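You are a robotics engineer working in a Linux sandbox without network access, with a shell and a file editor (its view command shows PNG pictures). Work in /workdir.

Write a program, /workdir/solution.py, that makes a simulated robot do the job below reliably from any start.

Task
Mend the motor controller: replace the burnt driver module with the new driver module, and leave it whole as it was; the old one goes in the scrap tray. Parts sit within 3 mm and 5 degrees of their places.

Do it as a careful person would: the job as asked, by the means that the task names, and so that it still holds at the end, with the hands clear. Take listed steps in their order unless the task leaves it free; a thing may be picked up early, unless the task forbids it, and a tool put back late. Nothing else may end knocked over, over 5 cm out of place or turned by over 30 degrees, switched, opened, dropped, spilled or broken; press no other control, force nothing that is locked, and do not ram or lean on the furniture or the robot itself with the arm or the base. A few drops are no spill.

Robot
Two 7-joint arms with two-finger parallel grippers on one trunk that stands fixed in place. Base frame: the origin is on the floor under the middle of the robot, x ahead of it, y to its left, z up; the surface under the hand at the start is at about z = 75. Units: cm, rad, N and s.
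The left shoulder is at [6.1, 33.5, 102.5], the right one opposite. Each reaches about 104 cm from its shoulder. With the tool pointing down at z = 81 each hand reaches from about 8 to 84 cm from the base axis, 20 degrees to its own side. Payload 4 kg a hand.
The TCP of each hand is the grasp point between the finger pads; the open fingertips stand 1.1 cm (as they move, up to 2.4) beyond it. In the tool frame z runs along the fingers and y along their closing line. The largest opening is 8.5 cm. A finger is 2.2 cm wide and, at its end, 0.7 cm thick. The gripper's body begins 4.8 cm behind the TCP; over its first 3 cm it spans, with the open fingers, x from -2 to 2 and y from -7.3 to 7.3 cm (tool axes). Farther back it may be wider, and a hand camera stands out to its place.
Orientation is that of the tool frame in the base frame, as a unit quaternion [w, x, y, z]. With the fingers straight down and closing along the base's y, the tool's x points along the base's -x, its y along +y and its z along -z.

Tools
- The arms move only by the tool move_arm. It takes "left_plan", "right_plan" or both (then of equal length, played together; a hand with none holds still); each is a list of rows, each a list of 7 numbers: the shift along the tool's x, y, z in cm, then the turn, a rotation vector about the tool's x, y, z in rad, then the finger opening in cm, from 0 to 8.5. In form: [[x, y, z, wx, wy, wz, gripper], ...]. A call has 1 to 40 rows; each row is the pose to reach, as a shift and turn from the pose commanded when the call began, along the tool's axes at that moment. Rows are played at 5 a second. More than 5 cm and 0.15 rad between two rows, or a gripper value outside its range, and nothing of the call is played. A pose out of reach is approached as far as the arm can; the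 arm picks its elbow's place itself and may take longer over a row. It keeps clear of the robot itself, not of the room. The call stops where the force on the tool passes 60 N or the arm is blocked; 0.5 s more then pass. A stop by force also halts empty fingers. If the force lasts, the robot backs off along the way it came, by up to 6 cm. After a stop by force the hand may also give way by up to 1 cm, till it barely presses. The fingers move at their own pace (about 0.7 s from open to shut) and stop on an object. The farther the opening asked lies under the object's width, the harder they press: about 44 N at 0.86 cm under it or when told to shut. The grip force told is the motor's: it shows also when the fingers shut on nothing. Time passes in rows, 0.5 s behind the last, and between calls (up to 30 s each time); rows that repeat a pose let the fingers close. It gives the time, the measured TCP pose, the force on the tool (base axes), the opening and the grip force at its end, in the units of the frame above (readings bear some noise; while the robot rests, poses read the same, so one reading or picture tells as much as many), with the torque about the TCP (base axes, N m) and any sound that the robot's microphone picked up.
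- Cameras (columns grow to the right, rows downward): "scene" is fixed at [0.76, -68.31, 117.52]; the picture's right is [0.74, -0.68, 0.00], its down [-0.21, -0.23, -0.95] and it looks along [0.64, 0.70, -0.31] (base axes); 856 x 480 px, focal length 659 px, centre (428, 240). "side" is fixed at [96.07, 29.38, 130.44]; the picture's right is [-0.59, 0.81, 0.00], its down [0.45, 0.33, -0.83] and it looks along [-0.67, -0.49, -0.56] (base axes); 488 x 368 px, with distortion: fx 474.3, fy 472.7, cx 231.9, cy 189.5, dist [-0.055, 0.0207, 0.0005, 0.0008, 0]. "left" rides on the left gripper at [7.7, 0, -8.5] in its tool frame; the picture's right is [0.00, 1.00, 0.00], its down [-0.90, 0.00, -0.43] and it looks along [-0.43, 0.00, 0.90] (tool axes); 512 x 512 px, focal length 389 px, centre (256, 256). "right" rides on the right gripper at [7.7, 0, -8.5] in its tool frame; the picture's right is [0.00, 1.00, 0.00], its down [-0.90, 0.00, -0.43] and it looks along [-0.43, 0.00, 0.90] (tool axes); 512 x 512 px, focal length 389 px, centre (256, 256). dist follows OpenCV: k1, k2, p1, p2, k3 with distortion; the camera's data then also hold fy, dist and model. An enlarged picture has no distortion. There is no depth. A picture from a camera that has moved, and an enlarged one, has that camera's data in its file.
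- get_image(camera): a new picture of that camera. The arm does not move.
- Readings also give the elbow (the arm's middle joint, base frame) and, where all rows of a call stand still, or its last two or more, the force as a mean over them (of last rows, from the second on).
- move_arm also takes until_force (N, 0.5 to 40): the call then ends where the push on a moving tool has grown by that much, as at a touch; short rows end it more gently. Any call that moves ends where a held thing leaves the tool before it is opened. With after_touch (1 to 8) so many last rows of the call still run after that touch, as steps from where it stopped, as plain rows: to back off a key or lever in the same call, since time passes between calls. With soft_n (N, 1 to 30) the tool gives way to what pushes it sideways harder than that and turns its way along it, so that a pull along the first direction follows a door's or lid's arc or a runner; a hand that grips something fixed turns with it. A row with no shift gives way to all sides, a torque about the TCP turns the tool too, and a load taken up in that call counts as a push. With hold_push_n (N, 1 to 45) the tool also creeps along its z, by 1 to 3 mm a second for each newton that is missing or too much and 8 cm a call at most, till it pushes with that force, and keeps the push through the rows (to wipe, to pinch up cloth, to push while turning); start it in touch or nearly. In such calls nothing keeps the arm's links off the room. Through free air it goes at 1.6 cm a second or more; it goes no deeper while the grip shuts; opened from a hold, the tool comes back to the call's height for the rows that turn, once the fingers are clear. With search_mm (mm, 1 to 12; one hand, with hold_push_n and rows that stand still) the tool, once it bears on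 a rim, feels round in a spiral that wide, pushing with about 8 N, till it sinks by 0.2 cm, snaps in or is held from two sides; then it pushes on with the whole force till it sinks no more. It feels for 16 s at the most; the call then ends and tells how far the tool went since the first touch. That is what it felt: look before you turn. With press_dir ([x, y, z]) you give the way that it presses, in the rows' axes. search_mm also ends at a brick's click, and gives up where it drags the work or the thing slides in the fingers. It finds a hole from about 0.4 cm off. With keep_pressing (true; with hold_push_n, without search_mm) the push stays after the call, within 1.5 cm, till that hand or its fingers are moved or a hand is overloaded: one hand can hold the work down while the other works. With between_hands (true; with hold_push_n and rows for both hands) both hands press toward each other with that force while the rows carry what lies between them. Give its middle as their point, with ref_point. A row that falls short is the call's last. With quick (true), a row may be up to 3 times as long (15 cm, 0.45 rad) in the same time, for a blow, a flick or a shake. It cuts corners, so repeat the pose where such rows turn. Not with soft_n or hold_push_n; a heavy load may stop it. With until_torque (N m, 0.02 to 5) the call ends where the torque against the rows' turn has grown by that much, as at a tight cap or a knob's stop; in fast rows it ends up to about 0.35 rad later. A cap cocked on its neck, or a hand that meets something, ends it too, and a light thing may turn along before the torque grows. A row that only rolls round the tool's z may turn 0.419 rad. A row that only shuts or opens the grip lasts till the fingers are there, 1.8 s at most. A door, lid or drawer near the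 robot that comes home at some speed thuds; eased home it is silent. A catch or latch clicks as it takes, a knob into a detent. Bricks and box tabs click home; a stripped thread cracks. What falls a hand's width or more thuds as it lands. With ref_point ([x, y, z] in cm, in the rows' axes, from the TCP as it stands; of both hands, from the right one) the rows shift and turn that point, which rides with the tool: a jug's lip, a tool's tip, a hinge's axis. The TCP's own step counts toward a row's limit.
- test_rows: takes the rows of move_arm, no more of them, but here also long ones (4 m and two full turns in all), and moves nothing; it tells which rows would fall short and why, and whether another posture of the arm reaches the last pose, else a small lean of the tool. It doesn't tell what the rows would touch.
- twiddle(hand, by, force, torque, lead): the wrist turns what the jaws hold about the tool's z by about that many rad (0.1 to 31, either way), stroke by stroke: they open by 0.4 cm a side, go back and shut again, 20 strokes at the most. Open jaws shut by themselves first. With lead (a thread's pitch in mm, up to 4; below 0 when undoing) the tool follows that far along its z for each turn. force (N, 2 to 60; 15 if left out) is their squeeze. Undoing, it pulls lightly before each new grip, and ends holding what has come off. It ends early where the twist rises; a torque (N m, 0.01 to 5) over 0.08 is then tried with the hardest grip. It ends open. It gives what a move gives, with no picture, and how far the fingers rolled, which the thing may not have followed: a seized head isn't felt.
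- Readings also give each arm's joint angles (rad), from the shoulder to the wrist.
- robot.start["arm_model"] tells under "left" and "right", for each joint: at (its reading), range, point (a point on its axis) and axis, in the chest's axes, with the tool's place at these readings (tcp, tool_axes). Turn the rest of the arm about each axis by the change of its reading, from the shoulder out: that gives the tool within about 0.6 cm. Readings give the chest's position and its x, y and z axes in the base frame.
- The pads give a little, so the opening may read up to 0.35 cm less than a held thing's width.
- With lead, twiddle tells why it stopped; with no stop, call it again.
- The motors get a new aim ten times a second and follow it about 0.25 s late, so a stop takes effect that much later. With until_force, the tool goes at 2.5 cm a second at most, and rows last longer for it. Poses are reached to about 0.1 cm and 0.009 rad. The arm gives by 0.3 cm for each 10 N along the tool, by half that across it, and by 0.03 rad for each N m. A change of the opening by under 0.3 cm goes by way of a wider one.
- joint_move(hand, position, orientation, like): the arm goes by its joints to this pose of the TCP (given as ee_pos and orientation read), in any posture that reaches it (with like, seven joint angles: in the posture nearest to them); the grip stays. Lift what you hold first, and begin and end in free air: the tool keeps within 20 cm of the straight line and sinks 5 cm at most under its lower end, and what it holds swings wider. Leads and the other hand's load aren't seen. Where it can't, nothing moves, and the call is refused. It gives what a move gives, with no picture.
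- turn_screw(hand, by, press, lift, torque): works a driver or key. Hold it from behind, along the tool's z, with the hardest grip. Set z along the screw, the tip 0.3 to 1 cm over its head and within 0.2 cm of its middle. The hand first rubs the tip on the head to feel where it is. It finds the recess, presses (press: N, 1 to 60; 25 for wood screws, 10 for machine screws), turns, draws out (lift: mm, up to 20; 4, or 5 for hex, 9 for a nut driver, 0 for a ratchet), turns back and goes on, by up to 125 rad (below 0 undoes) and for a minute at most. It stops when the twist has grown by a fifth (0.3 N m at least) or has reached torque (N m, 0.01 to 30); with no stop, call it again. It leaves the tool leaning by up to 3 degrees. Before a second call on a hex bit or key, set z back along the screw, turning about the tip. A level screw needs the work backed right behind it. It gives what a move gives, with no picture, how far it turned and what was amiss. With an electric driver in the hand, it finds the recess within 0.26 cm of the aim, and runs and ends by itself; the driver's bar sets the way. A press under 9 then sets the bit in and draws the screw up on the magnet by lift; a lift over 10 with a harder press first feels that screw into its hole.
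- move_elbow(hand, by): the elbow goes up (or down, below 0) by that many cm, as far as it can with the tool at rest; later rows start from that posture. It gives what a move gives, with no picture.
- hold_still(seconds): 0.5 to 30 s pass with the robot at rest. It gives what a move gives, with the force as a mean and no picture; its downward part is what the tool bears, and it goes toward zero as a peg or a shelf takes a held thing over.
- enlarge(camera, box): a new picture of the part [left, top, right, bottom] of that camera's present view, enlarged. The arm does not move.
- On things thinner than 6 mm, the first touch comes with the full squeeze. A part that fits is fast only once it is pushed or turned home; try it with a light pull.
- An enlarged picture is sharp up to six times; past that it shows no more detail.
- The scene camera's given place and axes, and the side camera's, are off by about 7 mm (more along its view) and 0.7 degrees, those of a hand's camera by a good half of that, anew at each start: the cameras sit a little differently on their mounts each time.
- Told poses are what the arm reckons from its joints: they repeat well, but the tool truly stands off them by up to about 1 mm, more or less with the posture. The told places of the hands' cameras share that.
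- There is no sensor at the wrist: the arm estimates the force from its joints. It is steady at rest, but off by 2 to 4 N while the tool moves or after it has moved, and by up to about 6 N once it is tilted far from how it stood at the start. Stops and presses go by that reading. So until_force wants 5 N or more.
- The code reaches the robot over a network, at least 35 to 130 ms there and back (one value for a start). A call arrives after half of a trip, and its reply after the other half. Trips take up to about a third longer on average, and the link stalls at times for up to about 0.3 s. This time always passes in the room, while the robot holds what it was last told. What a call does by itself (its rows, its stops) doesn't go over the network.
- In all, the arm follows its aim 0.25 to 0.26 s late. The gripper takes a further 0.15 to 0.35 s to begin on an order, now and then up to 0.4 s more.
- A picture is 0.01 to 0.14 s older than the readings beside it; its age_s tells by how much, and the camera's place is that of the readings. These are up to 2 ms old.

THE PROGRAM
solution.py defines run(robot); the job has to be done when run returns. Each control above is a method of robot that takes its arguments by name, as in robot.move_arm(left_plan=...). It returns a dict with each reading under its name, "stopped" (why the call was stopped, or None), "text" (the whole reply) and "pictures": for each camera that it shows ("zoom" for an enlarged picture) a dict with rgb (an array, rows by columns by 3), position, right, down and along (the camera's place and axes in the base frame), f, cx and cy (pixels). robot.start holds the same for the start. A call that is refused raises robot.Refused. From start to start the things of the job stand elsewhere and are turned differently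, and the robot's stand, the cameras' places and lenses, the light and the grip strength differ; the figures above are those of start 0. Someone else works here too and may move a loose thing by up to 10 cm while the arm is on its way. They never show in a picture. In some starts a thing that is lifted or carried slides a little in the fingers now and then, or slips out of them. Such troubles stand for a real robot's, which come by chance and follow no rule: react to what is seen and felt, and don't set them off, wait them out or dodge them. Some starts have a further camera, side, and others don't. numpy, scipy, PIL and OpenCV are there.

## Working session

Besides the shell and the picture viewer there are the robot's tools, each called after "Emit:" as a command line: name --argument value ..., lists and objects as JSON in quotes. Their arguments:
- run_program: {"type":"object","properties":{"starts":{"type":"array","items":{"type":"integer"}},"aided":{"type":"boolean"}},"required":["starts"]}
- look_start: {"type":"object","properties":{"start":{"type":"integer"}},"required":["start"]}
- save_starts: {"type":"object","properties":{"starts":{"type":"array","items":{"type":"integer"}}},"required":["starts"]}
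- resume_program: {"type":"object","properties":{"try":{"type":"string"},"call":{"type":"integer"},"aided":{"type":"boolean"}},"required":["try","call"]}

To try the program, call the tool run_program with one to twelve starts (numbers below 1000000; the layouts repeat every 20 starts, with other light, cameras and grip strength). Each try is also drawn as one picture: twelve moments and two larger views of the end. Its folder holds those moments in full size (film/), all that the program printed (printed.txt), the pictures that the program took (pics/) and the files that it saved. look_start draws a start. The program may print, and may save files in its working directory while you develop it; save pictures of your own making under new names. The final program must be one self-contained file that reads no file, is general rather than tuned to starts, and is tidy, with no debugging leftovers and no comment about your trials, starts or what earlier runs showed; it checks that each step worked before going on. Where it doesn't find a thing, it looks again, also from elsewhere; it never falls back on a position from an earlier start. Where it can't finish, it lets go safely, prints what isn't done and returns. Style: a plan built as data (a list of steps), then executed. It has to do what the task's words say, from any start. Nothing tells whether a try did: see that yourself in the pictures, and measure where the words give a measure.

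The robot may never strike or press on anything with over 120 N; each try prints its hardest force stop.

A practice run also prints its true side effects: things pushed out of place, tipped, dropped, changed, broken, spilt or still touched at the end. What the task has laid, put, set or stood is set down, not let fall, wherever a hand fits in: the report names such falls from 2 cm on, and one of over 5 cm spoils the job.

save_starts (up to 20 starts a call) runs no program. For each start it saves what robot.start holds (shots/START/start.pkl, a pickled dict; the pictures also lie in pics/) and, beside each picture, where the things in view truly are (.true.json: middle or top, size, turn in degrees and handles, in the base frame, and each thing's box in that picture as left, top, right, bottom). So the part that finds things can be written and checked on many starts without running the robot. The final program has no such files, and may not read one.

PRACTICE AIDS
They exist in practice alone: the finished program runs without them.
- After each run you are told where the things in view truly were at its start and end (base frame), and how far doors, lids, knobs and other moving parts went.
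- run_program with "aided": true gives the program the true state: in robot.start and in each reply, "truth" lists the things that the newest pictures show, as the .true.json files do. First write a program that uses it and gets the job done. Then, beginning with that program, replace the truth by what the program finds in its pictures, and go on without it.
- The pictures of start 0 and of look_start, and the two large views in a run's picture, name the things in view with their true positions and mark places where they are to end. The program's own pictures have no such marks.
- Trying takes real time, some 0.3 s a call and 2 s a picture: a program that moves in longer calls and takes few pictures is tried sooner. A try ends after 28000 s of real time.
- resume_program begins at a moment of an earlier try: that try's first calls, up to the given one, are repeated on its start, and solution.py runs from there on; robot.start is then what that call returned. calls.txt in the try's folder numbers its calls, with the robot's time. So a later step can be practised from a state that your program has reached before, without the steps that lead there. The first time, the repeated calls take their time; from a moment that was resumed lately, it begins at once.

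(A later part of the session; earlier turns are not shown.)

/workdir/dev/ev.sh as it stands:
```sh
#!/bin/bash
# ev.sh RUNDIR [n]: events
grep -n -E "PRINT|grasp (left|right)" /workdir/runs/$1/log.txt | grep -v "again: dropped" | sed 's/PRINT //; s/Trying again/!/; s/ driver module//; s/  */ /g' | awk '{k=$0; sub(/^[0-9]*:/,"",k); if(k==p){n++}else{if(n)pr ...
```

```bash
cd /workdir && cat src/00_head.py src/10_geometry.py src/20_shapes.py src/25_things.py
```

```text
"""Replaces the burnt driver module of a motor controller.

The guard and the heat sink come off, the burnt module goes into the scrap tray, the new
one into the socket, and the heat sink and the guard go back on. Things are found by
fitting their shapes to the edges in the hand cameras' pictures. Lengths are in cm.
"""
import math
from contextlib import suppress
from copy import copy
from dataclasses import dataclass, replace
from functools import cached_property
from itertools import product

import cv2
import numpy as np
from numpy.linalg import inv, norm
from scipy.spatial.transform import Rotation

# The work place
WORK_AREA = (52.0, 0.0, 75.0)   # about the middle of the bench in front of the robot
BOARD = 1.9                     # the controller's board, above the bench
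TRAY_FLOOR = 0.4
FIN_LENGTH = 4.2
OVERVIEW, HOVER = 33.0, 12.0    # heights of the TCP for looking
CARRY = 6.7                     # height of a carried part's underside

# The robot
WIDE_OPEN = 8.5
PAD_LENGTH = 2.8                # as much of a finger as is laid against a part
FINGER_PLAY = 1.6               # opening beyond a part's width
SQUEEZE = 1.0                   # opening under a part's width
WRIST_TO_TCP = 31.0
FOLDED, REACH = 28.0, 72.0      # least and most from the shoulder to the wrist
EASY_WRIST = 2.3                # rad; the last joint's stops are at about 3
ASKEW = 0.2                     # rad; a part that turns so far in the fingers is gripped anew
TOUCH = 7.0                     # N
BRISK, STEADY, SLOW, CREEP = 3.5, 2.0, 0.4, 0.12    # cm for each row

# Fitting: how far off an edge is sought, round by round
FAR = (0.9, 0.6, 0.4, 0.25, 0.15, 0.1)
NEAR = (0.35, 0.2, 0.12, 0.1)
FAINT_EDGE = 0.025

# Fitting: how far a pose may shift along and turn about its own axes
FREE = (1, 1, 1, 0.3, 0.3, 0.3)
LEVEL = (1, 1, 1, 0.003, 0.003, 0.2)
FLAT = (1, 1, 0.02, 0.003, 0.003, 0.2)
GRIPPED = (0.3, 0.1, 0.01, 0.002, 0.002, 0.02)
SLIDING = (0.5, 0.1, 0.5, 0.002, 0.2, 0.02)

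ROUNDS = 10                     # of looking and acting, for each step of the plan


# --------------------------------------------------------------------------
# Geometry: poses are 4 x 4 matrices, lengths are cm
# --------------------------------------------------------------------------

def pose(position=(0, 0, 0), turn=(0, 0, 0)):
    out = np.eye(4)
    out[:3, :3] = cv2.Rodrigues(np.array(turn, float))[0]
    out[:3, 3] = position
    return out


def turn_of(frame):
    return Rotation.from_matrix(frame[:3, :3]).as_rotvec()


def yaw_of(frame):
    return math.atan2(frame[1, 0], frame[0, 0])


def tilt_of(frame):
    return math.acos(np.clip(frame[2, 2], -1, 1))


def upright(x, y, z, yaw=0.0):
    return pose((x, y, z), (0, 0, yaw))


def levelled(frame):
    return upright(*frame[:3, 3], yaw_of(frame))


def raised(frame, by):
    return pose((0, 0, by)) @ frame


def at_height(frame, z):
    return raised(frame, z - frame[2, 3])


def apply(frame, points):
    return np.asarray(points, float) @ frame[:3, :3].T + frame[:3, 3]


def apart(a, b):
    """Distance and angle between two poses."""
    return norm(a[:3, 3] - b[:3, 3]), norm(turn_of(inv(a) @ b))


def swing_between(a, b):
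    """How far one pose is turned from another about the vertical."""
    *_, z, w = Rotation.from_matrix(b[:3, :3] @ a[:3, :3].T).as_quat()
    return 2 * math.atan2(z, w)


def wrap(angle, period=2 * math.pi):
    return (angle + period / 2) % period - period / 2


def lattice(*axes):
    return np.stack(np.meshgrid(*axes, indexing="ij"), -1).reshape(-1, len(axes)).astype(float)


def span(half, step):
    count = int(round(half / step))
    return np.arange(-count, count + 1) * step


HALF_TURN = upright(0, 0, 0, math.pi)
CUBE_TURNS = [pose(turn=turn).round() for turn in Rotation.create_group("O").as_rotvec()]
ON_EACH_FACE = [pose(turn=np.multiply(turn, math.pi / 2)).round()
                for turn in ((0, 0, 0), (1, 0, 0), (-1, 0, 0), (0, 1, 0), (0, -1, 0), (2, 0, 0))]


# --------------------------------------------------------------------------
# Shapes of the things, as edges that show in a picture
# --------------------------------------------------------------------------

def line(start, end, step, bright=(0, 0, 0)):
    """Edge samples: point, half of the stretch it stands for, way to the brighter side."""
    start, end = np.array(start, float), np.array(end, float)
    count = max(int(round(norm(end - start) / step)), 1)
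    run = (end - start) / (count + 0.5)
    return [np.r_[start + (k + 0.75) * run, run / 2, bright] for k in range(count)]


def oblong(half_x, half_y, z, step, x=0.0, y=0.0, bright=0):
    """Level outline; bright is 1 if it is brighter outside, -1 if inside."""
    ring = np.array([(1, 1), (-1, 1), (-1, -1), (1, -1), (1, 1)])
    ends = [(x + a * half_x, y + b * half_y, z) for a, b in ring]
    return [row for k in range(4)
            for row in line(ends[k], ends[k + 1], step, np.r_[ring[k] + ring[k + 1], 0] * bright)]


def block(half_x, half_y, bottom, top, step, x=0.0, y=0.0):
    rows = oblong(half_x, half_y, bottom, step, x, y) + oblong(half_x, half_y, top, step, x, y)
    for a, b in lattice((x - half_x, x + half_x), (y - half_y, y + half_y)):
        rows += line((a, b, bottom), (a, b, top), step)
    return rows


def disc(x, y, z, radius, count, bright=-1):
    rows = []
    for angle in np.arange(count) * 2 * math.pi / count:
        c, s = math.cos(angle), math.sin(angle)
        rows.append([x + radius * c, y + radius * s, z,
                     -0.2 * radius * s, 0.2 * radius * c, 0, bright * c, bright * s, 0])
    return rows


def solid(half_x, half_y, bottom, top, x=0.0, y=0.0):
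    return (x - half_x, y - half_y, bottom), (x + half_x, y + half_y, top)


class Shape:
    """Edge samples, and the opaque boxes that can hide them."""

    def __init__(self, edges, solids=(), lift=0.0):
        points, self.runs, self.bright = np.split(np.array(edges, float), 3, axis=1)
        self.points = points + (0, 0, lift)
        self.solids = np.reshape(solids, (-1, 2, 3)) + (0, 0, lift)

    def shows(self, view, frame):
        return ~view.hidden(apply(frame, self.points), frame, self.solids)


class Panes(Shape):
    """Clear slabs: they hide nothing, and only the outline of each one shows."""

    def __init__(self, slabs, step):
        self.slabs = np.array(slabs)
        edges, faces = [], []
        for low, high in self.slabs:
            middle, half = (low + high) / 2, (high - low) / 2
            for row in block(*half[:2], low[2], high[2], step, *middle[:2]):
                if norm(row[3:6]) > step / 4:
                    edges.append(row)
                    faces.append(np.trunc(1.001 * (row[:3] - middle) / half))
        super().__init__(edges)
        self.faces = np.array(faces)

    def shows(self, view, frame):
        to_eye = apply(inv(frame), view.pose[:3, 3]) - self.points
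        return (to_eye * self.faces > 0).sum(1) == 1


def controller_shape():
    """Board, rim, green terminal, corner dots and capacitors; heights are from the board."""
    edges = oblong(7.13, 4.62, 0, 0.6) + oblong(4.78, 3.07, 0, 0.6, bright=1)
    edges += oblong(0.53, 2.4, 1.21, 0.6, x=6.065)
    solids = [solid(7.5, 5, -1.9, -0.2), solid(4.75, 3.05, 0, 0.28), solid(0.53, 2.4, 0, 1.18, x=6.065)]
    solids += [solid(1.75, 1.15, 0, 0.45)] + [solid(0.25, 0.25, 0, 3.1, x) for x in (-3, 3)]
    for x, y in lattice((-6.71, 6.71), (-4.21, 4.21)):
        edges += disc(x, y, 0, 0.26, 12)
    for y in (-2.0, 0, 2.0):
        edges += disc(-6.115, y, 1.7, 0.505, 16)
        solids.append(solid(0.65, 0.65, 0, 1.65, -6.115, y))
    for y in 0.762 * (np.arange(6) - 2.5):
        edges += disc(6.065, y, 1.21, 0.19, 6, bright=0)
    return Shape(edges, solids, lift=BOARD)


def sink_shape():
    edges = []
    for side in (-1, 1):
        edges += disc(3.005 * side, 0, 0.48, 0.375, 12, bright=0)
        edges += line((-2, 1.6 * side, 2.08), (2, 1.6 * side, 2.08), 0.3)
        for z in (0, 0.48):
            edges += line((3.6 * side, -1.5, z), (3.6 * side, 1.5, z), 0.2)
        for end in (-1, 1):
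            edges += line((2.1 * end, 1.6 * side, 0.5), (2.1 * end, 1.6 * side, 2), 0.3)
            for z in (0, 0.48):
                edges += line((2.1 * end, 1.6 * side, z), (3.5 * end, 1.6 * side, z), 0.25)
        for y in span(1.515, 0.505):
            edges += line((2.1 * side, y - 0.06, 2.08), (2.1 * side, y + 0.06, 2.08), 0.06)
        for y in span(1.01, 0.505) + 0.084 * side:
            edges += line((-2, y, 2.08), (2, y, 2.08), 1.3)
    return Shape(edges, [solid(3.59, 1.59, 0.01, 0.47), solid(2.09, 1.59, 0.01, 2.07)])


def module_shape():
    """A grey body over a black plug."""
    edges = block(1.985, 1.487, 0.63, 1.78, 0.2) + oblong(1.5, 0.9, 0.6, 0.3, bright=1)
    return Shape(edges, [solid(1.98, 1.48, 0.63, 1.78), solid(1.5, 0.9, 0, 0.6)])


def guard_shape():
    """A lid on four walls."""
    slabs = [solid(4.5, 2.8, 4.25, 4.5)]
    for side in (-1, 1):
        slabs += [solid(4.5, 0.125, 0, 4.5, y=2.675 * side), solid(0.125, 2.8, 0, 4.5, x=4.375 * side)]
    return Panes(slabs, 0.6)


def tray_shape():
    """The straight stretches of its rim, and its walls."""
    edges, walls = [], []
    for side in (-1, 1):
        edges += line((-3.6, 4.22 * side, 1.9), (3.6, 4.22 * side, 1.9), 0.4)
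        edges += line((4.97 * side, -2.9, 1.9), (4.97 * side, 2.9, 1.9), 0.4)
        walls += [solid(4.9, 0.15, 0, 1.85, y=4.05 * side), solid(0.15, 4.15, 0, 1.85, x=4.8 * side)]
    return Shape(edges, walls)


def fingers_shape():
    """Outline of the wide open fingertips, in the tool's frame."""
    edges = []
    for y in (-WIDE_OPEN / 2, WIDE_OPEN / 2):
        edges += line((-1.046, y, -2.3), (-1.046, y, 0.4), 0.2, (-1, 0, 0))
        edges += line((-0.6, y, 1.0), (0.6, y, 1.0), 0.15, (0, 0, 1))
    return Shape(edges)


# --------------------------------------------------------------------------
# The things and the plan
# --------------------------------------------------------------------------

@dataclass(frozen=True, eq=False)
class Thing:
    """Its origin is under its middle, with x along its length."""
    name: str
    shape: Shape
    size: tuple
    tint: tuple             # ranges of redness, yellowness and lightness, against the bench
    face: float             # height at which that tint shows
    sure: float             # share of its edges that a picture has to bear out
    leeway: float = 0.0     # how much less will do in pictures from two sides
    bite: float = 0.0       # height down to which the fingertips reach
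    seat: float = 0.0       # height of its seat in the controller
    guide: float = 0.0      # depth of the rim, socket or posts that lead it there
    push: float = 0.0       # force that takes it home, N
    snaps: bool = False

    @property
    def is_part(self):
        return self.seat > 0

    @property
    def radius(self):
        return math.hypot(*self.size[:2]) / 2

    @property
    def middle(self):
        return np.array([0, 0, self.size[2] / 2])

    @property
    def corners(self):
        return lattice((-0.5, 0.5), (-0.5, 0.5), (0, 1)) * self.size

    @property
    def core(self):
        """Points so deep in it that no other thing can be there."""
        if len(self.shape.solids):
            return np.concatenate([lattice(*np.transpose([low + 0.45, high - 0.45])) for low, high in self.shape.solids])
        x, y, z = np.subtract(self.size, (1, 1, 0.5))
        return np.r_[lattice(span(x / 2, 0.4), span(y / 2, 0.4), [z]), lattice((-x / 2, x / 2), (-y / 2, y / 2), [0.5])]

    def lying(self, turn):
        """Its pose when it is turned so and lies on a point at the origin."""
        frame = turn @ pose(-self.middle)
        return raised(frame, -apply(frame, self.corners)[:, 2].min())


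WOOD = ((-0.09, 0.16), (-0.1, 0.3), (-0.6, 0.5))
BLUE = ((-1.2, -0.03), (-2, -0.38), (-1.8, 0.1))
RED = ((0.4, 3), (-1, 0.2), (-2, 0.1))
GOLD = ((-0.1, 0.5), (0.38, 3), (-2.2, 0.3))
GREY = ((-0.32, 0.03), (-0.36, -0.09), (-0.7, 0.8))
CLEAR = ((-0.3, 0.05), (-0.35, -0.015), (-0.8, -0.02))

CONTROLLER = Thing("motor controller", controller_shape(), (15, 10, 3.6), BLUE, face=BOARD, sure=0.62)
TRAY = Thing("scrap tray", tray_shape(), (10, 8.5, 2), RED, face=1.6, sure=0.5)
GUARD = Thing("clear guard", guard_shape(), (9, 5.6, 4.5), CLEAR, face=4, sure=0.58, leeway=0.13,
              bite=1.7, seat=BOARD, guide=0.4, push=14, snaps=True)
SINK = Thing("heat sink", sink_shape(), (7.2, 3.2, 2.1), GOLD, face=1, sure=0.68, leeway=0.05,
             bite=0.7, seat=BOARD + 1.8, guide=1.3, push=8)
NEW = Thing("new driver module", module_shape(), (4, 3, 1.8), GREY, face=1.7, sure=0.72,
            bite=0.7, seat=BOARD, guide=0.6, push=20, snaps=True)
BURNT = replace(NEW, name="burnt driver module")

BENCH, SCRAP, SEAT = "aside on the bench", "into the scrap tray", "onto its seat"

PLAN = [
    (GUARD, BENCH),
    (SINK, BENCH),
    (BURNT, SCRAP),
    (NEW, SEAT),
    (SINK, SEAT),
    (GUARD, SEAT),
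]
```

```bash
cd /workdir && cat src/50_arm.py src/60_bench.py
```

```text
# --------------------------------------------------------------------------
# One arm, with its gripper and camera
# --------------------------------------------------------------------------

class Trouble(Exception):
    """Something did not work this time."""


def pointing_down(position, yaw, lean=0.0):
    """A tool pose; at yaw 0 the camera is on the robot's side, and lean lowers it."""
    return upright(*position, yaw) @ pose(turn=(0, math.pi - lean, 0))


def steadied(tool):
    """A tool pose without its lean, if that is a large one."""
    if tool[2, 2] < -0.9:
        return tool
    return pointing_down(tool[:3, 3], swing_between(pointing_down((0, 0, 0), 0), tool))


def glide(start, target, swing, step, turn):
    """Poses on the straight way to a target, at most a step and a turn apart; the last comes twice."""
    shift = target[:3, 3] - start[:3, 3]
    tilt = turn_of(inv(start) @ upright(0, 0, 0, -swing) @ target)
    count = math.ceil(max(norm(shift) / step, (abs(swing) + norm(tilt)) / turn, 1))
    return [upright(*(start[:3, 3] + share * shift), share * swing) @ pose(-start[:3, 3])
            @ start @ pose(turn=share * tilt) for share in np.r_[1:count + 1, count] / count]


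class Arm:
    def __init__(self, robot, name):
        self.robot, self.name = robot, name
        model = robot.start["arm_model"][name]
        self.shoulder = np.add(robot.start["chest position"], model["point"][1])
        self.side = np.sign(self.shoulder[1])
        self.wrist_sense = -np.sign(np.dot(model["axis"][6], model["tool_axes"][2]))
        self.mount, self.calibrated = np.eye(4), False
        self.opening, self.shut = WIDE_OPEN, False
        self.view = self.wrist = self.wrist_pose = None
        self.sounds = []
        self.note(robot.start)
        self.lens = inv(self.pose) @ camera_pose(robot.start["pictures"][name])

    def note(self, reply):
        w, x, y, z = reply[f"{self.name}_orientation"]
        self.pose = pose(reply[f"{self.name}_ee_pos"], Rotation.from_quat([x, y, z, w]).as_rotvec())
        self.gap = reply[f"{self.name}_finger_gap"]
        if self.wrist is None or steadied(self.pose) is self.pose:
            self.wrist, self.wrist_pose = reply[f"{self.name}_joint angles"][6], self.pose
        self.sounds += [text for text in reply["text"].splitlines() if "heard" in text]

    def heard(self, sound):
        return any(sound in text for text in self.sounds)

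    def stretch(self, tool):
        """Distance from the shoulder to the wrist at a tool pose."""
        return norm(apply(tool, (0, 0, -WRIST_TO_TCP)) - self.shoulder)

    def wrist_at(self, tool):
        """About how the last joint would stand at a tool pose."""
        was, then = (math.atan2(*(frame[:3, 3] - self.shoulder)[1::-1]) for frame in (self.wrist_pose, tool))
        return wrap(self.wrist + self.wrist_sense * (swing_between(self.wrist_pose, tool) - then + was))

    def strain(self, tool):
        """How near the arm comes to its limits at a tool pose and above it."""
        stretches = [self.stretch(tool), self.stretch(raised(tool, CARRY))]
        wrist = abs(self.wrist_at(tool))
        spare = min(REACH - max(stretches), min(stretches) - FOLDED)
        return 0.15 * max(9 - spare, 0) + 3 * max(-spare, 0) + 0.1 * wrist + 3 * max(wrist - EASY_WRIST, 0)

    def viewpoint(self, position, yaw, lean=0.0):
        """A pose to look from, turned toward the arm's own side by as much of the yaw as is easy."""
        wrist = self.wrist_at(pointing_down(position, yaw * self.side, lean))
        ease = self.wrist_sense * (np.clip(wrist, -EASY_WRIST, EASY_WRIST) - wrist)
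        return pointing_down(position, yaw * self.side + ease, lean)

    def within_reach(self, tool):
        """The pose, shifted toward the shoulder or away from it as far as need be."""
        outward = (apply(tool, (0, 0, -WRIST_TO_TCP)) - self.shoulder) * (1, 1, 0)
        for shift in sorted(span(40, 0.3), key=abs):
            shifted = pose(shift * outward / norm(outward)) @ tool
            if FOLDED < self.stretch(shifted) < REACH:
                return shifted
        return tool

    def route(self, target, floor):
        """Legs that rise to at least the floor's height and cross over, with little lean, to above a target."""
        start, end = (at_height(tool, max(tool[2, 3], floor)) for tool in (self.pose, target))
        stops = [self.pose, start, steadied(start), self.within_reach(steadied(end)), self.within_reach(end)]
        swing = self.wrist_sense * (self.wrist_at(stops[3]) - self.wrist_at(stops[2]))
        swing += wrap(swing_between(stops[2], stops[3]) - swing)
        return [leg for leg in zip(stops, stops[1:], (0, 0, swing, 0))
                if np.greater(apart(*leg[:2]), (0.3, 0.03)).any()]

    def plan(self, frames):
        """Rows for poses given from the present one; a turn goes on past a half turn without a jump."""
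        rows, turn = [], np.zeros(3)
        for frame in frames:
            short = turn_of(frame)
            long = short * (1 - 2 * math.pi / (norm(short) + 1e-9))
            turn = long if norm(long - turn) < norm(short - turn) and norm(turn) > 2 else short
            rows.append(np.r_[frame[:3, 3], turn, self.opening].tolist())
        return {f"{self.name}_plan": rows}

    def reaches(self, target, floor):
        """Asks the robot whether the arm can follow the route and then go down to the target."""
        path = [frame for leg in self.route(target, floor) for frame in glide(*leg, 8, 0.5)[:-1]]
        return "fall short" not in self.robot.test_rows(**self.plan(inv(self.pose) @ (path + [target])))["text"]

    def play(self, frames, **limits):
        """Goes through poses given from the present one; tells whether the call was stopped."""
        reply = self.robot.move_arm(**self.plan(frames), **limits)
        self.note(reply)
        return bool(reply["stopped"])

    def go(self, target, step, swing=0.0, **limits):
        """Goes straight to a pose, swinging so far about the vertical; tells whether it got there."""
        start = self.pose
        path = glide(start, target, swing, step, 0.13)
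        for leg in np.array_split(path, math.ceil(len(path) / (20 if abs(swing) > 1 else 40))):
            if self.play(inv(start) @ leg, **limits):
                return False
            start = leg[-1]
        distance, angle = apart(self.pose, target)
        return distance < 0.7 and angle < 0.06

    def feel_to(self, target, step):
        """Goes to a pose unless it touches something; the force reads less truly when the hand leans."""
        return self.go(target, step, until_force=TOUCH * float(2 + target[2, 2]))

    def settle(self, target):
        """Works off the last millimetres to a pose."""
        for _ in range(3):
            distance, angle = apart(self.pose, target)
            if (distance < 0.06 and angle < 0.006) or not self.feel_to(target, 0.3):
                return

    def travel(self, target, floor, step):
        for _, stop, swing in self.route(target, floor):
            if not self.go(stop, step, swing):
                raise Trouble(f"the {self.name} hand was stopped on its way")

    def grip(self, opening, shut=False):
        self.opening, self.shut = min(opening, WIDE_OPEN), shut
        self.play([np.eye(4)] * 3)

    def look(self):
        picture = self.robot.get_image(camera=self.name)["pictures"][self.name]
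        self.pose = camera_pose(picture) @ inv(self.lens)
        self.view = View(picture, self.mount, self.pose, self.gap)
        return self.view

    def look_closely(self, point, radius):
        """The whole picture and, if the point shows in it, an enlargement around that."""
        view = self.look()
        middle, half = view.project(point), radius * view.scale(point)
        box = np.clip([middle - half, middle + half], 0, view.rgb.shape[1::-1]).astype(int)
        if (box[1] - box[0]).min() < half or half > 0.4 * len(view.rgb):
            return [view]
        picture = self.robot.enlarge(camera=self.name, box=box.ravel().tolist())["pictures"]["zoom"]
        return [view, View(picture, self.mount, self.pose, self.gap)]


def camera_mount(views, guess):
    """How the camera sits off its told place, from views of the controller and of the open fingers."""
    sightings = [(view, *fit_flat(CONTROLLER, [view], guess)) for view in views]
    sightings = [(view, levelled(frame)) for view, frame, score in sightings if score > 0.45]
    if len(sightings) < 3:
        raise Trouble("the motor controller doesn't show where it was")

    def as_told(view, values):
        return view.pose @ inv(pose(values[:3], values[3:6])) @ inv(view.pose)

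    def controller(view, values):
        return as_told(view, values) @ sightings[0][1] @ upright(*values[6:])

    def misses(values):
        return np.ravel([view.project(apply(controller(view, values), CONTROLLER.corners))
                         - view.project(apply(frame, CONTROLLER.corners)) for view, frame in sightings])

    spread = np.array([0.6, 0.6, 0.8, 0.012, 0.012, 0.012, 3, 3, 1, 0.1])
    rough = solve(misses, 1.0, 10.0, np.zeros(len(spread)), spread)
    edges = []
    for view, _ in sightings:
        bare = copy(view)
        bare.fingers = ()
        edges += [(CONTROLLER.shape, view, lambda more, view=view: controller(view, rough + more), ()),
                  (fingers_shape(), bare, lambda more, view=view: as_told(view, rough + more) @ view.tool, ())]
    more, score = fit_model(edges, spread, FAR[2:] + NEAR[1:])
    if score < CONTROLLER.sure:
        raise Trouble("the views of the motor controller don't agree")
    values = rough + more
    return pose(values[:3], values[3:6]), sightings[0][1] @ upright(*values[6:])


# --------------------------------------------------------------------------
# What is known of the bench, and ways to take hold of a part
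# --------------------------------------------------------------------------

class Bench:
    def __init__(self):
        self.level = WORK_AREA[2]
        self.places = {}
        self.seated = {BURNT, SINK, GUARD}
        self.overviews = []
        self.bad_spots = []

    def note(self, thing, frame):
        self.places[thing] = frame
        if thing is CONTROLLER:
            self.places.update({part: self.seat_of(part) for part in self.seated})

    def seat_of(self, part):
        return raised(self.places[CONTROLLER], part.seat)

    def screens(self, thing):
        """The other shapes, which may hide some of a thing."""
        return [(other.shape, frame) for other, frame in self.places.items() if other is not thing]

    def in_the_way(self, points, part):
        """Whether any of the points lies in a known thing other than the part."""
        for thing, frame in self.places.items():
            boxes = thing.shape.solids if len(thing.shape.solids) else [thing.corners[[0, -1]]]
            local = apply(inv(frame), points)
            if thing is not part and any(((local > low) & (local < high)).all(1).any() for low, high in boxes):
                return True
        return False

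    def crowding(self, points, part):
        """How badly a hand would be placed: in a known thing, or far back among the tools."""
        beyond = points[:, 0].max() - self.places[CONTROLLER][0, 3]
        return 6 * self.in_the_way(points, part) + 0.2 * max(beyond - 24, 0)

    def ways_to_lie(self, part, frame):
        """The poses that look like this one and leave the part neither in the bench nor in another thing."""
        ways = [frame, frame @ pose(2 * part.middle, (math.pi, 0, 0))] if part is GUARD else [frame]
        cores = [apply(raised(way, 0.2), part.core) for way in ways]
        return [way for way, core in zip(ways, cores)
                if core[:, 2].min() > self.level and not self.in_the_way(core, part)]

    def free_spot(self, part, arm):
        """A point of the bench near the part: with bare wood around, well within reach and far from the edge."""
        cell = 0.5
        across = span(32, cell)
        cells = lattice(across, across, [0]) + (*self.places[CONTROLLER][:2, 3], self.level)
        taken = np.ones(len(cells), bool)
        for view in self.overviews:
            taken = np.where(view.sees(cells), ~view.tinted(cells, WOOD), taken)
        for thing, frame in self.places.items():
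            if thing is not part:
                taken |= (abs(apply(inv(levelled(frame)), cells)) < np.divide(thing.size, 2))[:, :2].all(1)
        for spot in self.bad_spots:
            taken |= norm(cells - spot, axis=1) < 4
        _, blots = cv2.connectedComponents(np.pad(np.uint8(taken).reshape(len(across), -1), 1, constant_values=1))
        bare = (blots == 0) | (np.bincount(blots.ravel())[blots] < 4)
        room = cell * cv2.distanceTransform(np.uint8(bare), cv2.DIST_L2, 5)[1:-1, 1:-1].ravel() - part.radius
        way = norm(cells - self.places[part][:3, 3], axis=1)
        strain = np.maximum(abs(norm((cells - arm.shoulder)[:, :2], axis=1) - 47) - 13, 0)
        toward_edge = np.maximum(WORK_AREA[0] - 4 - cells[:, 0], 0)
        best = np.argmax(np.minimum(room, 4) + 2 * np.minimum(room, 2) - 0.07 * way - 0.25 * strain - 0.15 * toward_edge)
        if room[best] < 0.5:
            raise Trouble("no free spot shows on the bench")
        return cells[best]


@dataclass
class Grasp:
    tool: np.ndarray    # in the part's frame
    width: float
    rest: np.ndarray    # how the part can be set down from it, on a point at the origin
    regrasps: int       # how many more it then takes to stand it upright
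    square: bool        # from straight above and across, as the controller leaves room for

    def hand_at(self, frame):
        """Points that fill the opened hand when the part is at a pose."""
        return apply(frame @ self.tool, hand_points(self.width))


def hand_points(width):
    """Points in the fingers, the gripper's body and the camera, with the fingers opened for a width."""
    finger = lattice(span(1.2, 0.4), np.arange(0.2, 5, 0.4), np.arange(0, 6.1, 0.4))
    finger = finger[finger[:, 1] < FINGER_PLAY / 2 + np.interp(finger[:, 2], (0, 2, 4, 6), (1.1, 1.5, 2.2, 4))]
    finger = finger * (1, 1, -1) + (0, width / 2, fingertip(width))
    return np.r_[finger, finger * (1, -1, 1),
                 lattice((-2.2, 2.2), span(7.5, 1.5), (-4.8, -6.5)),
                 lattice((-5, 5), span(6, 1.5), np.arange(-20, -7, 1.5)),
                 lattice((6, 8, 10), (-2, 0, 2), [-6.5])]


def leans_too_far(tool):
    """Whether the hand or its camera would come too near the bench."""
    return not (-0.53 < tool[2, 0] < 0.89 and abs(tool[2, 1]) < 0.72 and tool[2, 2] < -0.45)


def lifted_clear(tool, width, lying, height):
    """A grasp, shifted up till the fingertips stay above a height when the part lies so."""
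    half = (width + FINGER_PLAY) / 2 + 0.7
    tips = apply(lying @ tool, lattice((-1.1, 1.1), (-half, half), [fingertip(width)]))
    return inv(lying) @ raised(lying @ tool, max(height - tips[:, 2].min(), 0))


def grasps_of(part, frame):
    """All ways to take a part as it lies and to set it down on one of its faces."""
    ground = apply(frame, part.corners)[:, 2].min()
    for turn, lean in product(CUBE_TURNS, np.arange(-2, 4) * math.pi / 12):
        tool = pose(part.middle) @ turn @ pose(turn=(0, lean, 0))
        width = abs(tool[:3, 1]) @ part.size
        if part is SINK and tool[0, 1] and tool[2, 2] < -0.4:
            width = FIN_LENGTH
        if width > WIDE_OPEN or leans_too_far(frame @ tool):
            continue
        entry = 1 / max(2 * abs(tool[:3, 2]) / part.size)
        tool = tool @ pose((0, 0, min(part.middle[2] - part.bite, PAD_LENGTH - entry) - fingertip(width)))
        for face in ON_EACH_FACE:
            rest = part.lying(face)
            topples = part is SINK and face[2, 0]
            if not topples and not leans_too_far(rest @ tool):
                on_side = face[2, 1] and part.size[0] > WIDE_OPEN
                regrasps = 2 if on_side else 1 - face[2, 2]
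                clear = lifted_clear(lifted_clear(tool, width, rest, 0.68), width, frame, ground + 0.4)
                yield Grasp(clear, width, rest, regrasps, square=bool(tool[1, 1] and tool[2, 2] < -0.99))
```

```bash
cd /workdir && cat src/70_job.py
```

```text
# --------------------------------------------------------------------------
# Carrying out the plan
# --------------------------------------------------------------------------

class Job:
    def __init__(self, robot):
        self.robot = robot
        self.arms = [Arm(robot, "right"), Arm(robot, "left")]
        self.bench = Bench()
        self.held = None        # the part in the hand
        self.grasp = None
        self.hold = None        # its pose in the tool's frame
        self.failed_grasps = []
        self.offers = 0         # attempts to put it down from this grasp

    # ---- the hands

    def rise(self):
        height = self.safe_height()
        if self.arm.pose[2, 3] < height:
            self.arm.go(at_height(self.arm.pose, height), STEADY)

    def safe_height(self):
        """Height of the TCP at which the hand and its load clear everything."""
        if self.held is None:
            tops = [apply(frame, thing.corners)[:, 2].max() + 5 for thing, frame in self.bench.places.items()]
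            return max([self.bench.level + HOVER] + tops)
        corners = apply(self.hold, self.held.corners)
        may_turn = not self.grasp.square or self.arm.pose[2, 2] > -0.99
        return self.bench.level + CARRY + max(norm(corners, axis=1) if may_turn else corners[:, 2])

    def travel(self, tool):
        self.arm.travel(tool, self.safe_height(), STEADY if self.held else BRISK)

    def park(self, arm):
        aside = pointing_down(arm.shoulder + (32, 6.5 * arm.side, 2.5), 1.1 * arm.side)
        arm.travel(steadied(arm.pose), self.bench.level + HOVER, BRISK)
        arm.travel(aside, self.bench.level + 20, BRISK)

    def use(self, arm):
        if arm is not self.arm:
            self.park(self.arm)
            self.arm = arm
        if not arm.calibrated:
            self.calibrate()

    def calibrate(self):
        """Looks at the controller from four sides, to learn how the hand's camera sits."""
        arm, views = self.arm, []
        rough = self.sight(CONTROLLER)
        for yaw, lean, back, height in ((0.3, 0, 0, 13), (2.9, 0, 0, 13), (1.57, -0.35, 4, 15), (1.57, 0, 0, HOVER)):
            position = rough[:3, 3] + (0, back * arm.side, height)
            self.travel(arm.viewpoint(position, yaw, lean))
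            views.append(arm.look())
        arm.mount, frame = camera_mount(views, rough)
        arm.calibrated = True
        self.bench.level = frame[2, 3]
        self.bench.note(CONTROLLER, frame)

    # ---- looking

    def overview(self, point):
        height = self.bench.level + (HOVER + 2 if self.held else OVERVIEW)
        self.travel(self.arm.viewpoint((point[0] + 3, point[1], height), 0.3, -0.18))
        view = self.arm.look()
        if self.held is None:
            self.bench.overviews.append(view)
        return view

    def search(self, thing):
        """Yields likely poses of a thing, looking from one place after another."""
        last = self.bench.places.get(thing)
        around = self.bench.places.get(CONTROLLER, pose(WORK_AREA)) if last is None else last
        if last is None:
            for view in list(self.bench.overviews):
                yield from candidates(thing, view, self.bench.level)[:1]
        for offset in ((0, 0), (0, -14), (0, 14), (12, 0), (-12, 0), (6, -28), (6, 28)):
            view = self.overview(around[:2, 3] + offset)
            yield from candidates(thing, view, self.bench.level, last)[:2]

    def sight(self, thing):
        """About where a thing is, from high above."""
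        for frame, merit in self.search(thing):
            if merit > thing.sure + 0.2:
                return levelled(frame)
        raise Trouble(f"the {thing.name} is nowhere to be seen")

    def close_views(self, thing, frame, yaw):
        point = apply(frame, thing.middle)
        over = (*point[:2], self.bench.level)
        if self.held is None and self.arm.stretch(pointing_down(over, 0)) > REACH + 2:
            self.use(min(self.arms, key=lambda arm: arm.stretch(pointing_down(over, 0))))
        self.travel(self.arm.viewpoint((*point[:2], self.safe_height()), yaw))
        return self.arm.look_closely(point, thing.radius + 2.5)

    def recognise(self, thing, views, frame):
        """Notes a thing's pose, if it can lie so and the pictures bear out its looks there."""
        if view_share(thing, views[0], frame) < 0.4:
            return False
        if thing.is_part:
            ways = self.bench.ways_to_lie(thing, frame)
            if not ways:
                return False
            frame = right_way_round(views, ways) if len(ways) > 1 else ways[0]
        if thing in (SINK, NEW, BURNT) and stands_out(thing, views[0], frame) < 0.1:
            return False
        last = self.bench.places.get(thing, frame)
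        turned = thing is not CONTROLLER and frame[:3, 0] @ last[:3, 0] < 0
        if thing in (NEW, BURNT) and tilt_of(frame) < 0.9:
            if (burn_mark(views[-1], frame) > 0.12) != (thing is BURNT):
                return False
            if thing is NEW:
                turned = long_line_side(views[-1], frame) > 0
        frame = frame @ HALF_TURN if turned else frame
        self.bench.note(thing, levelled(frame) if tilt_of(frame) < 0.04 else frame)
        return True

    def inspect(self, thing, rough):
        """Looks from close by at where a thing may be, from two sides if need be, and notes how it lies."""
        views = self.close_views(thing, rough, math.pi / 2)
        frame, score = fit_flat(thing, views, levelled(rough), self.bench.screens(thing))
        if score > thing.sure and self.recognise(thing, views, frame):
            return True
        if not thing.is_part:
            return False
        views += self.close_views(thing, rough, 0.2)
        frame, score = fit_tumbled(thing, views, rough, self.bench)
        return score > thing.sure - thing.leeway and self.recognise(thing, views, frame)

    def guesses(self, thing):
        """Yields where to look for a thing: where it was, on the controller if it was near, and all around."""
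        last = self.bench.places[thing]
        yield last
        if thing.is_part and 1 < apart(last, self.bench.seat_of(thing))[0] < 8:
            yield self.bench.seat_of(thing)
        for frame, _ in self.search(thing):
            yield frame

    def locate(self, thing):
        bench = self.bench
        if thing in bench.seated:
            self.locate(CONTROLLER)
            seat = bench.seat_of(thing)
            frame, score = fit(thing.shape, [self.arm.view], seat, FLAT, screens=bench.screens(thing))
            if score > 0.75 * thing.sure and apart(frame, seat)[0] < 0.3:
                return
            bench.seated.remove(thing)
        if not any(self.inspect(thing, guess) for guess in self.guesses(thing)):
            raise Trouble(f"the {thing.name} is nowhere to be seen")

    def follow(self, thing, view):
        """Makes sure from one picture that a thing is still in its place, and refines that."""
        before = self.bench.places[thing]
        screens = self.bench.screens(thing)
        if tilt_of(before) < 0.01:
            frame, score = fit_flat(thing, [view], before, screens)
            frame = levelled(frame)
        else:
            frame, score = fit(thing.shape, [view], before, FREE, screens=screens)
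        distance, angle = apart(frame, before)
        in_place = distance < 0.5 and angle < 0.12
        if score < (0.72 if in_place else 0.85) * thing.sure or (thing.is_part and not in_place):
            return False
        self.bench.note(thing, frame)
        return True

    def check_hold(self):
        """Looks at the part in the fingers, which may have slid; gives the picture."""
        arm, part = self.arm, self.held
        view = arm.look()
        if abs(arm.gap - self.grasp.width) > 0.5:
            raise Trouble(f"the {part.name} has slipped from the fingers")
        before = arm.pose @ self.hold
        frame, score = fit_held(part, view, before)
        if score > 0.7 * part.sure:
            self.hold = inv(arm.pose) @ frame
        self.bench.note(part, arm.pose @ self.hold)
        if apart(arm.pose @ self.hold, before)[1] > ASKEW:
            raise Trouble(f"the {part.name} has turned in the fingers")
        return view

    def is_done(self, part, goal):
        bench = self.bench
        frame = bench.places[part]
        if goal == SEAT:
            return part in bench.seated
        if goal == SCRAP:
            corners = apply(inv(bench.places[TRAY]) @ frame, part.corners)
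            inside = (abs(corners[:, :2]) < np.divide(TRAY.size[:2], 2)).all()
            return inside and corners[:, 2].min() < TRAY_FLOOR + 0.4
        return tilt_of(frame) < 0.1 and frame[2, 3] < bench.level + 0.8

    # ---- picking up

    def choose_grasp(self, part, goal):
        """Takes on the hand and the grasp with the most room and the least strain, here and at the goal."""
        bench = self.bench
        frame = bench.places[part]

        def cost(option):
            arm, grasp = option
            tool = there = frame @ grasp.tool
            if goal == SEAT and grasp.square:
                there = bench.seat_of(part) @ grasp.tool
            elif goal == SCRAP:
                there = steadied(pose(bench.places[TRAY][:3, 3] - frame[:3, 3]) @ tool)
            lean = 2 + tool[2, 2] + (grasp.rest @ grasp.tool)[2, 2]
            roll = 12 * abs(tool[2, 1]) + 2 * abs(grasp.tool[2, 1])
            work_left = 2 * (not grasp.square) + (0.2 if goal == SCRAP else 5) * grasp.regrasps
            failures = sum(apart(tool, failed)[0] < 1.5 and abs(tool[:3, 1] @ failed[:3, 1]) > 0.9
                           for failed in self.failed_grasps)
            return (max(arm.strain(tool), arm.strain(there)) + 0.6 * (arm is not self.arm)
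                    + bench.crowding(grasp.hand_at(frame), part) + apply(grasp.rest, part.middle)[2]
                    + lean + roll + work_left + 4 * failures)

        for arm, grasp in sorted(product(self.arms, grasps_of(part, frame)), key=cost)[:16]:
            self.use(arm)
            if arm.reaches(frame @ grasp.tool, self.safe_height()):
                return grasp
        raise Trouble(f"the {part.name} can't be gripped as it lies")

    def pick_up(self, part, goal):
        grasp = self.choose_grasp(part, goal)
        arm, bench = self.arm, self.bench
        tool = bench.places[part] @ grasp.tool
        self.failed_grasps.append(tool)
        arm.opening = min(grasp.width + FINGER_PLAY, WIDE_OPEN)
        self.travel(tool)
        if not arm.feel_to(tool, SLOW):
            raise Trouble(f"the fingers met something on their way to the {part.name}")
        shown = self.follow(CONTROLLER if part in bench.seated else part, arm.look())
        if (grasp.square and not shown) or apart(bench.places[part] @ grasp.tool, tool)[0] > 0.6:
            raise Trouble(f"the {part.name} is no longer between the fingers")
        arm.settle(bench.places[part] @ grasp.tool)
        arm.grip(grasp.width - SQUEEZE, shut=True)
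        if abs(arm.gap - grasp.width) > 0.4:
            raise Trouble(f"the fingers didn't close squarely on the {part.name}")
        self.failed_grasps.clear()
        bench.seated.discard(part)
        self.held, self.grasp, self.hold = part, grasp, inv(grasp.tool)
        if not arm.go(raised(arm.pose, part.guide + 0.6), 2 * CREEP, until_force=30):
            raise Trouble(f"the {part.name} didn't come up")

    # ---- putting down

    def carry_over(self, target):
        """Brings the part above a pose and looks at it there."""
        self.travel(target @ inv(self.hold))
        return self.check_hold()

    def lower_to(self, target, height):
        if not self.arm.feel_to(raised(target, height) @ inv(self.hold), SLOW):
            raise Trouble(f"the {self.held.name} was stopped on its way down")
        return self.check_hold()

    def height_over(self, target):
        return apply(self.arm.pose @ self.hold, self.held.middle)[2] - apply(target, self.held.middle)[2]

    def touch_down(self, target):
        """Lowers the part till it bears on something; tells whether that is at the target."""
        if self.arm.feel_to(raised(self.arm.pose, -self.height_over(target) - 1.5), CREEP):
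            raise Trouble(f"nothing bears the {self.held.name}")
        return self.is_down(target)

    def is_down(self, target):
        if self.height_over(target) > 0.25:
            self.check_hold()
        return self.height_over(target) < 0.35

    def lying_at(self, point):
        """The pose to set the part down in at a point, with room for the hand and little swing or strain."""
        arm, grasp, tool = self.arm, self.grasp, inv(self.hold)

        def cost(frame):
            swing = wrap(swing_between(arm.pose, frame @ tool))
            return arm.strain(frame @ tool) + 0.3 * abs(swing) + self.bench.crowding(grasp.hand_at(frame), self.held)

        yaws = swing_between(grasp.rest @ tool, arm.pose) + span(3, 0.25)
        for frame in sorted((upright(*point, yaw) @ grasp.rest for yaw in yaws), key=cost)[:16]:
            if arm.reaches(frame @ tool, self.safe_height()):
                return frame
        raise Trouble(f"the place for the {self.held.name} is out of reach")

    def put_on_bench(self):
        spot = self.bench.free_spot(self.held, self.arm)
        self.bench.bad_spots.append(spot)
        target = self.lying_at(spot)
        self.carry_over(target)
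        self.lower_to(target, 1.5)
        if not self.touch_down(target):
            raise Trouble(f"something lies under the {self.held.name}")
        self.bench.bad_spots.pop()
        self.let_go(target)

    def carry_to(self, base, target):
        """Brings the part low over a pose on a base, which may have moved; gives that pose as it now is."""
        places = self.bench.places
        spot = inv(places[base]) @ target
        if not self.follow(base, self.carry_over(target)):
            self.locate(base)
            self.carry_over(places[base] @ spot)
        if not self.follow(base, self.lower_to(places[base] @ spot, self.held.guide + 1.4)):
            raise Trouble(f"the {base.name} is no longer under the {self.held.name}")
        return places[base] @ spot

    def put_in_tray(self):
        target = self.carry_to(TRAY, self.lying_at(apply(self.bench.places[TRAY], (0, 0, TRAY_FLOOR))))
        self.arm.settle(raised(target, 2) @ inv(self.hold))
        if not self.touch_down(target):
            raise Trouble(f"the {self.held.name} doesn't reach the floor of the tray")
        self.let_go(target)

    def put_on_seat(self):
        arm, part = self.arm, self.held
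        seat = self.carry_to(CONTROLLER, self.bench.seat_of(part))
        arm.settle(raised(seat, part.guide + 0.4) @ inv(self.hold))
        arm.sounds.clear()
        down = self.touch_down(seat)
        if not (arm.heard("snap") if part.snaps else down):
            arm.play([np.eye(4)] * 4, hold_push_n=part.push, search_mm=4, press_dir=(-arm.pose[2, :3]).tolist())
            if not (arm.heard("snap") if part.snaps else self.is_down(seat)):
                raise Trouble(f"the {part.name} didn't go home")
        self.bench.seated.add(part)
        self.let_go(seat)

    def let_go(self, frame):
        self.bench.note(self.held, frame)
        self.held, self.offers = None, 0
        self.withdraw()

    def withdraw(self):
        """Opens the hand just enough to come free, and fully once it is clear."""
        if self.arm.shut:
            self.arm.grip(max(self.arm.gap, self.arm.opening + SQUEEZE) + FINGER_PLAY)
        self.rise()
        self.arm.grip(WIDE_OPEN)

    def put_down(self, goal):
        """Puts the part at its goal or, if it needs another grasp for that, on the bench."""
        self.offers += 1
        askew = apart(self.hold, inv(self.grasp.tool))[1] > ASKEW
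        if goal == SEAT and self.offers <= 2 and self.grasp.square and not askew:
            self.put_on_seat()
        elif goal == SCRAP and self.offers <= 3:
            self.put_in_tray()
        else:
            self.put_on_bench()

    # ---- steps

    def recover(self):
        """After a trouble: finds out whether the part is still in the hand, and gets clear."""
        arm = self.arm
        if self.held:
            arm.grip(arm.opening, shut=True)
            if arm.gap > self.grasp.width - 0.5:
                self.rise()
            else:
                self.let_go(at_height(levelled(arm.pose @ self.hold), self.bench.level))
        else:
            self.withdraw()

    def persist(self, attempt, *arguments):
        """Repeats an attempt till it tells that its aim is reached."""
        for _ in range(ROUNDS):
            try:
                if attempt(*arguments):
                    return
            except (Trouble, self.robot.Refused) as trouble:
                print(f"Trying again: {trouble}.")
                self.recover()
        raise Trouble("it failed time after time")

    def survey(self):
        """Makes sure that everything is there before anything is taken apart."""
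        for arm in self.arms:
            if arm is not self.arm:
                self.park(arm)
        self.use(self.arm)
        for side in (1, -1):
            self.overview(self.bench.places[CONTROLLER][:2, 3] + (-2, 13 * side))
        for thing in (TRAY, NEW):
            self.bench.note(thing, self.sight(thing))
        return True

    def advance(self, part, goal):
        """Looks where the part is and, unless that is its goal, moves it there."""
        if self.held is None:
            self.locate(part)
            if self.is_done(part, goal):
                return True
            self.pick_up(part, goal)
        self.put_down(goal)
        return False

    def finish(self):
        """Sets down what the hand still holds, on a free spot if it can, and takes the hand away."""
        with suppress(Trouble, self.robot.Refused):
            if self.held:
                self.put_on_bench()
        with suppress(Trouble, self.robot.Refused):
            if self.held:
                self.arm.feel_to(at_height(self.arm.pose, self.bench.level), CREEP)
                self.let_go(self.arm.pose @ self.hold)
            self.park(self.arm)


def run(robot):
    job = Job(robot)
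    steps = list(PLAN)
    try:
        job.persist(job.survey)
        while steps:
            job.persist(job.advance, *steps[0])
            part, goal = steps.pop(0)
            print(f"Done: the {part.name} {goal}.")
    except (Trouble, robot.Refused) as trouble:
        print(f"Giving up: {trouble}.")
        for part, goal in steps:
            print(f"Not done: the {part.name} {goal}.")
    job.finish()
```

```bash
cd /workdir && dev/ev.sh 018_start23 200 | tail -50; echo ------; dev/ev.sh 018_start35 200 | tail -30
```

```text
55: grasp left 5.6 True regrasps 0.0 leans 0 0
76:DROP clear guard share 0.11 [52.2, 1.8, 79.1] 29 hand [52.73 0.96 85.37]
94: grasp left 5.6 True regrasps 0.0 leans 29 0
131:Done: the clear guard aside on the bench.
139: grasp left 3.2 True regrasps 0.0 leans 0 0
159:DROP heat sink share 0.57 [43.8, 14.6, 76.0] 0 hand [44.34 11.25 84.69]
184:Done: the heat sink aside on the bench.
192: grasp left 3.0 True regrasps 0.0 leans 0 0
212:DROP burnt share 0.59 [55.8, 21.7, 76.9] 90 hand [54. 23.05 84.66]
229:Done: the burnt into the scrap tray.
238: grasp left 3.0 True regrasps 0.0 leans 0 0
258:DROP new share 0.78 [58.1, 10.3, 78.8] 47 hand [59.17 9.78 84.68]
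277: grasp left 3.0 False regrasps 0.0 leans -1 45
318: grasp left 3.0 True regrasps 0.0 leans 0 0
363:Done: the new onto its seat.
372: grasp left 3.2 True regrasps 0.0 leans 0 0
389:DROP heat sink share 0.88 [48.6, 10.0, 77.1] 15 hand [60.3 6.54 84.67]
427: grasp left 3.2 True regrasps 0.0 leans 13 0
466:Done: the heat sink onto its seat.
474: grasp left 5.6 True regrasps 0.0 leans 0 0
496:DROP clear guard share 0.36 [64.1, 26.1, 77.2] 180 hand [59.72 10.34 85.38]
529: grasp left 5.6 False regrasps 1.0 leans 60 -30
574: grasp left 5.6 False regrasps 1.0 leans 30 30
622: grasp left 5.6 False regrasps 1.0 leans 15 15
   (+10 more)
1059:Giving up: it failed time after time.
1060:Not done: the clear guard onto its seat.
------
33: grasp right 5.6 True regrasps 0.0 leans 0 0
54:DROP clear guard share 0.96 [51.9, -29.6, 77.2] 0 hand [ 49.91 -32.11 85.23]
77:Done: the clear guard aside on the bench.
85: grasp right 3.2 True regrasps 0.0 leans 0 0
105:DROP heat sink share 0.87 [62.6, -28.8, 76.0] 0 hand [ 63.7 -33.34 84.72]
129:Done: the heat sink aside on the bench.
137: grasp right 3.0 True regrasps 0.0 leans 0 0
156:DROP burnt share 0.94 [55.0, 7.6, 76.3] 0 hand [54.99 12.29 84.73]
193:Done: the burnt into the scrap tray.
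202: grasp right 3.0 True regrasps 0.0 leans 0 0
220:DROP new share 0.04 [75.4, -6.3, 75.9] 180 hand [64.57 -7.59 84.71]
278: grasp left 4.0 False regrasps 1.0 leans 61 -30
305:!: the place for the new is out of reach.
   (+12 more)
563:Giving up: it failed time after time.
564:Not done: the new onto its seat.
565:Not done: the heat sink onto its seat.
566:Not done: the clear guard onto its seat.
```

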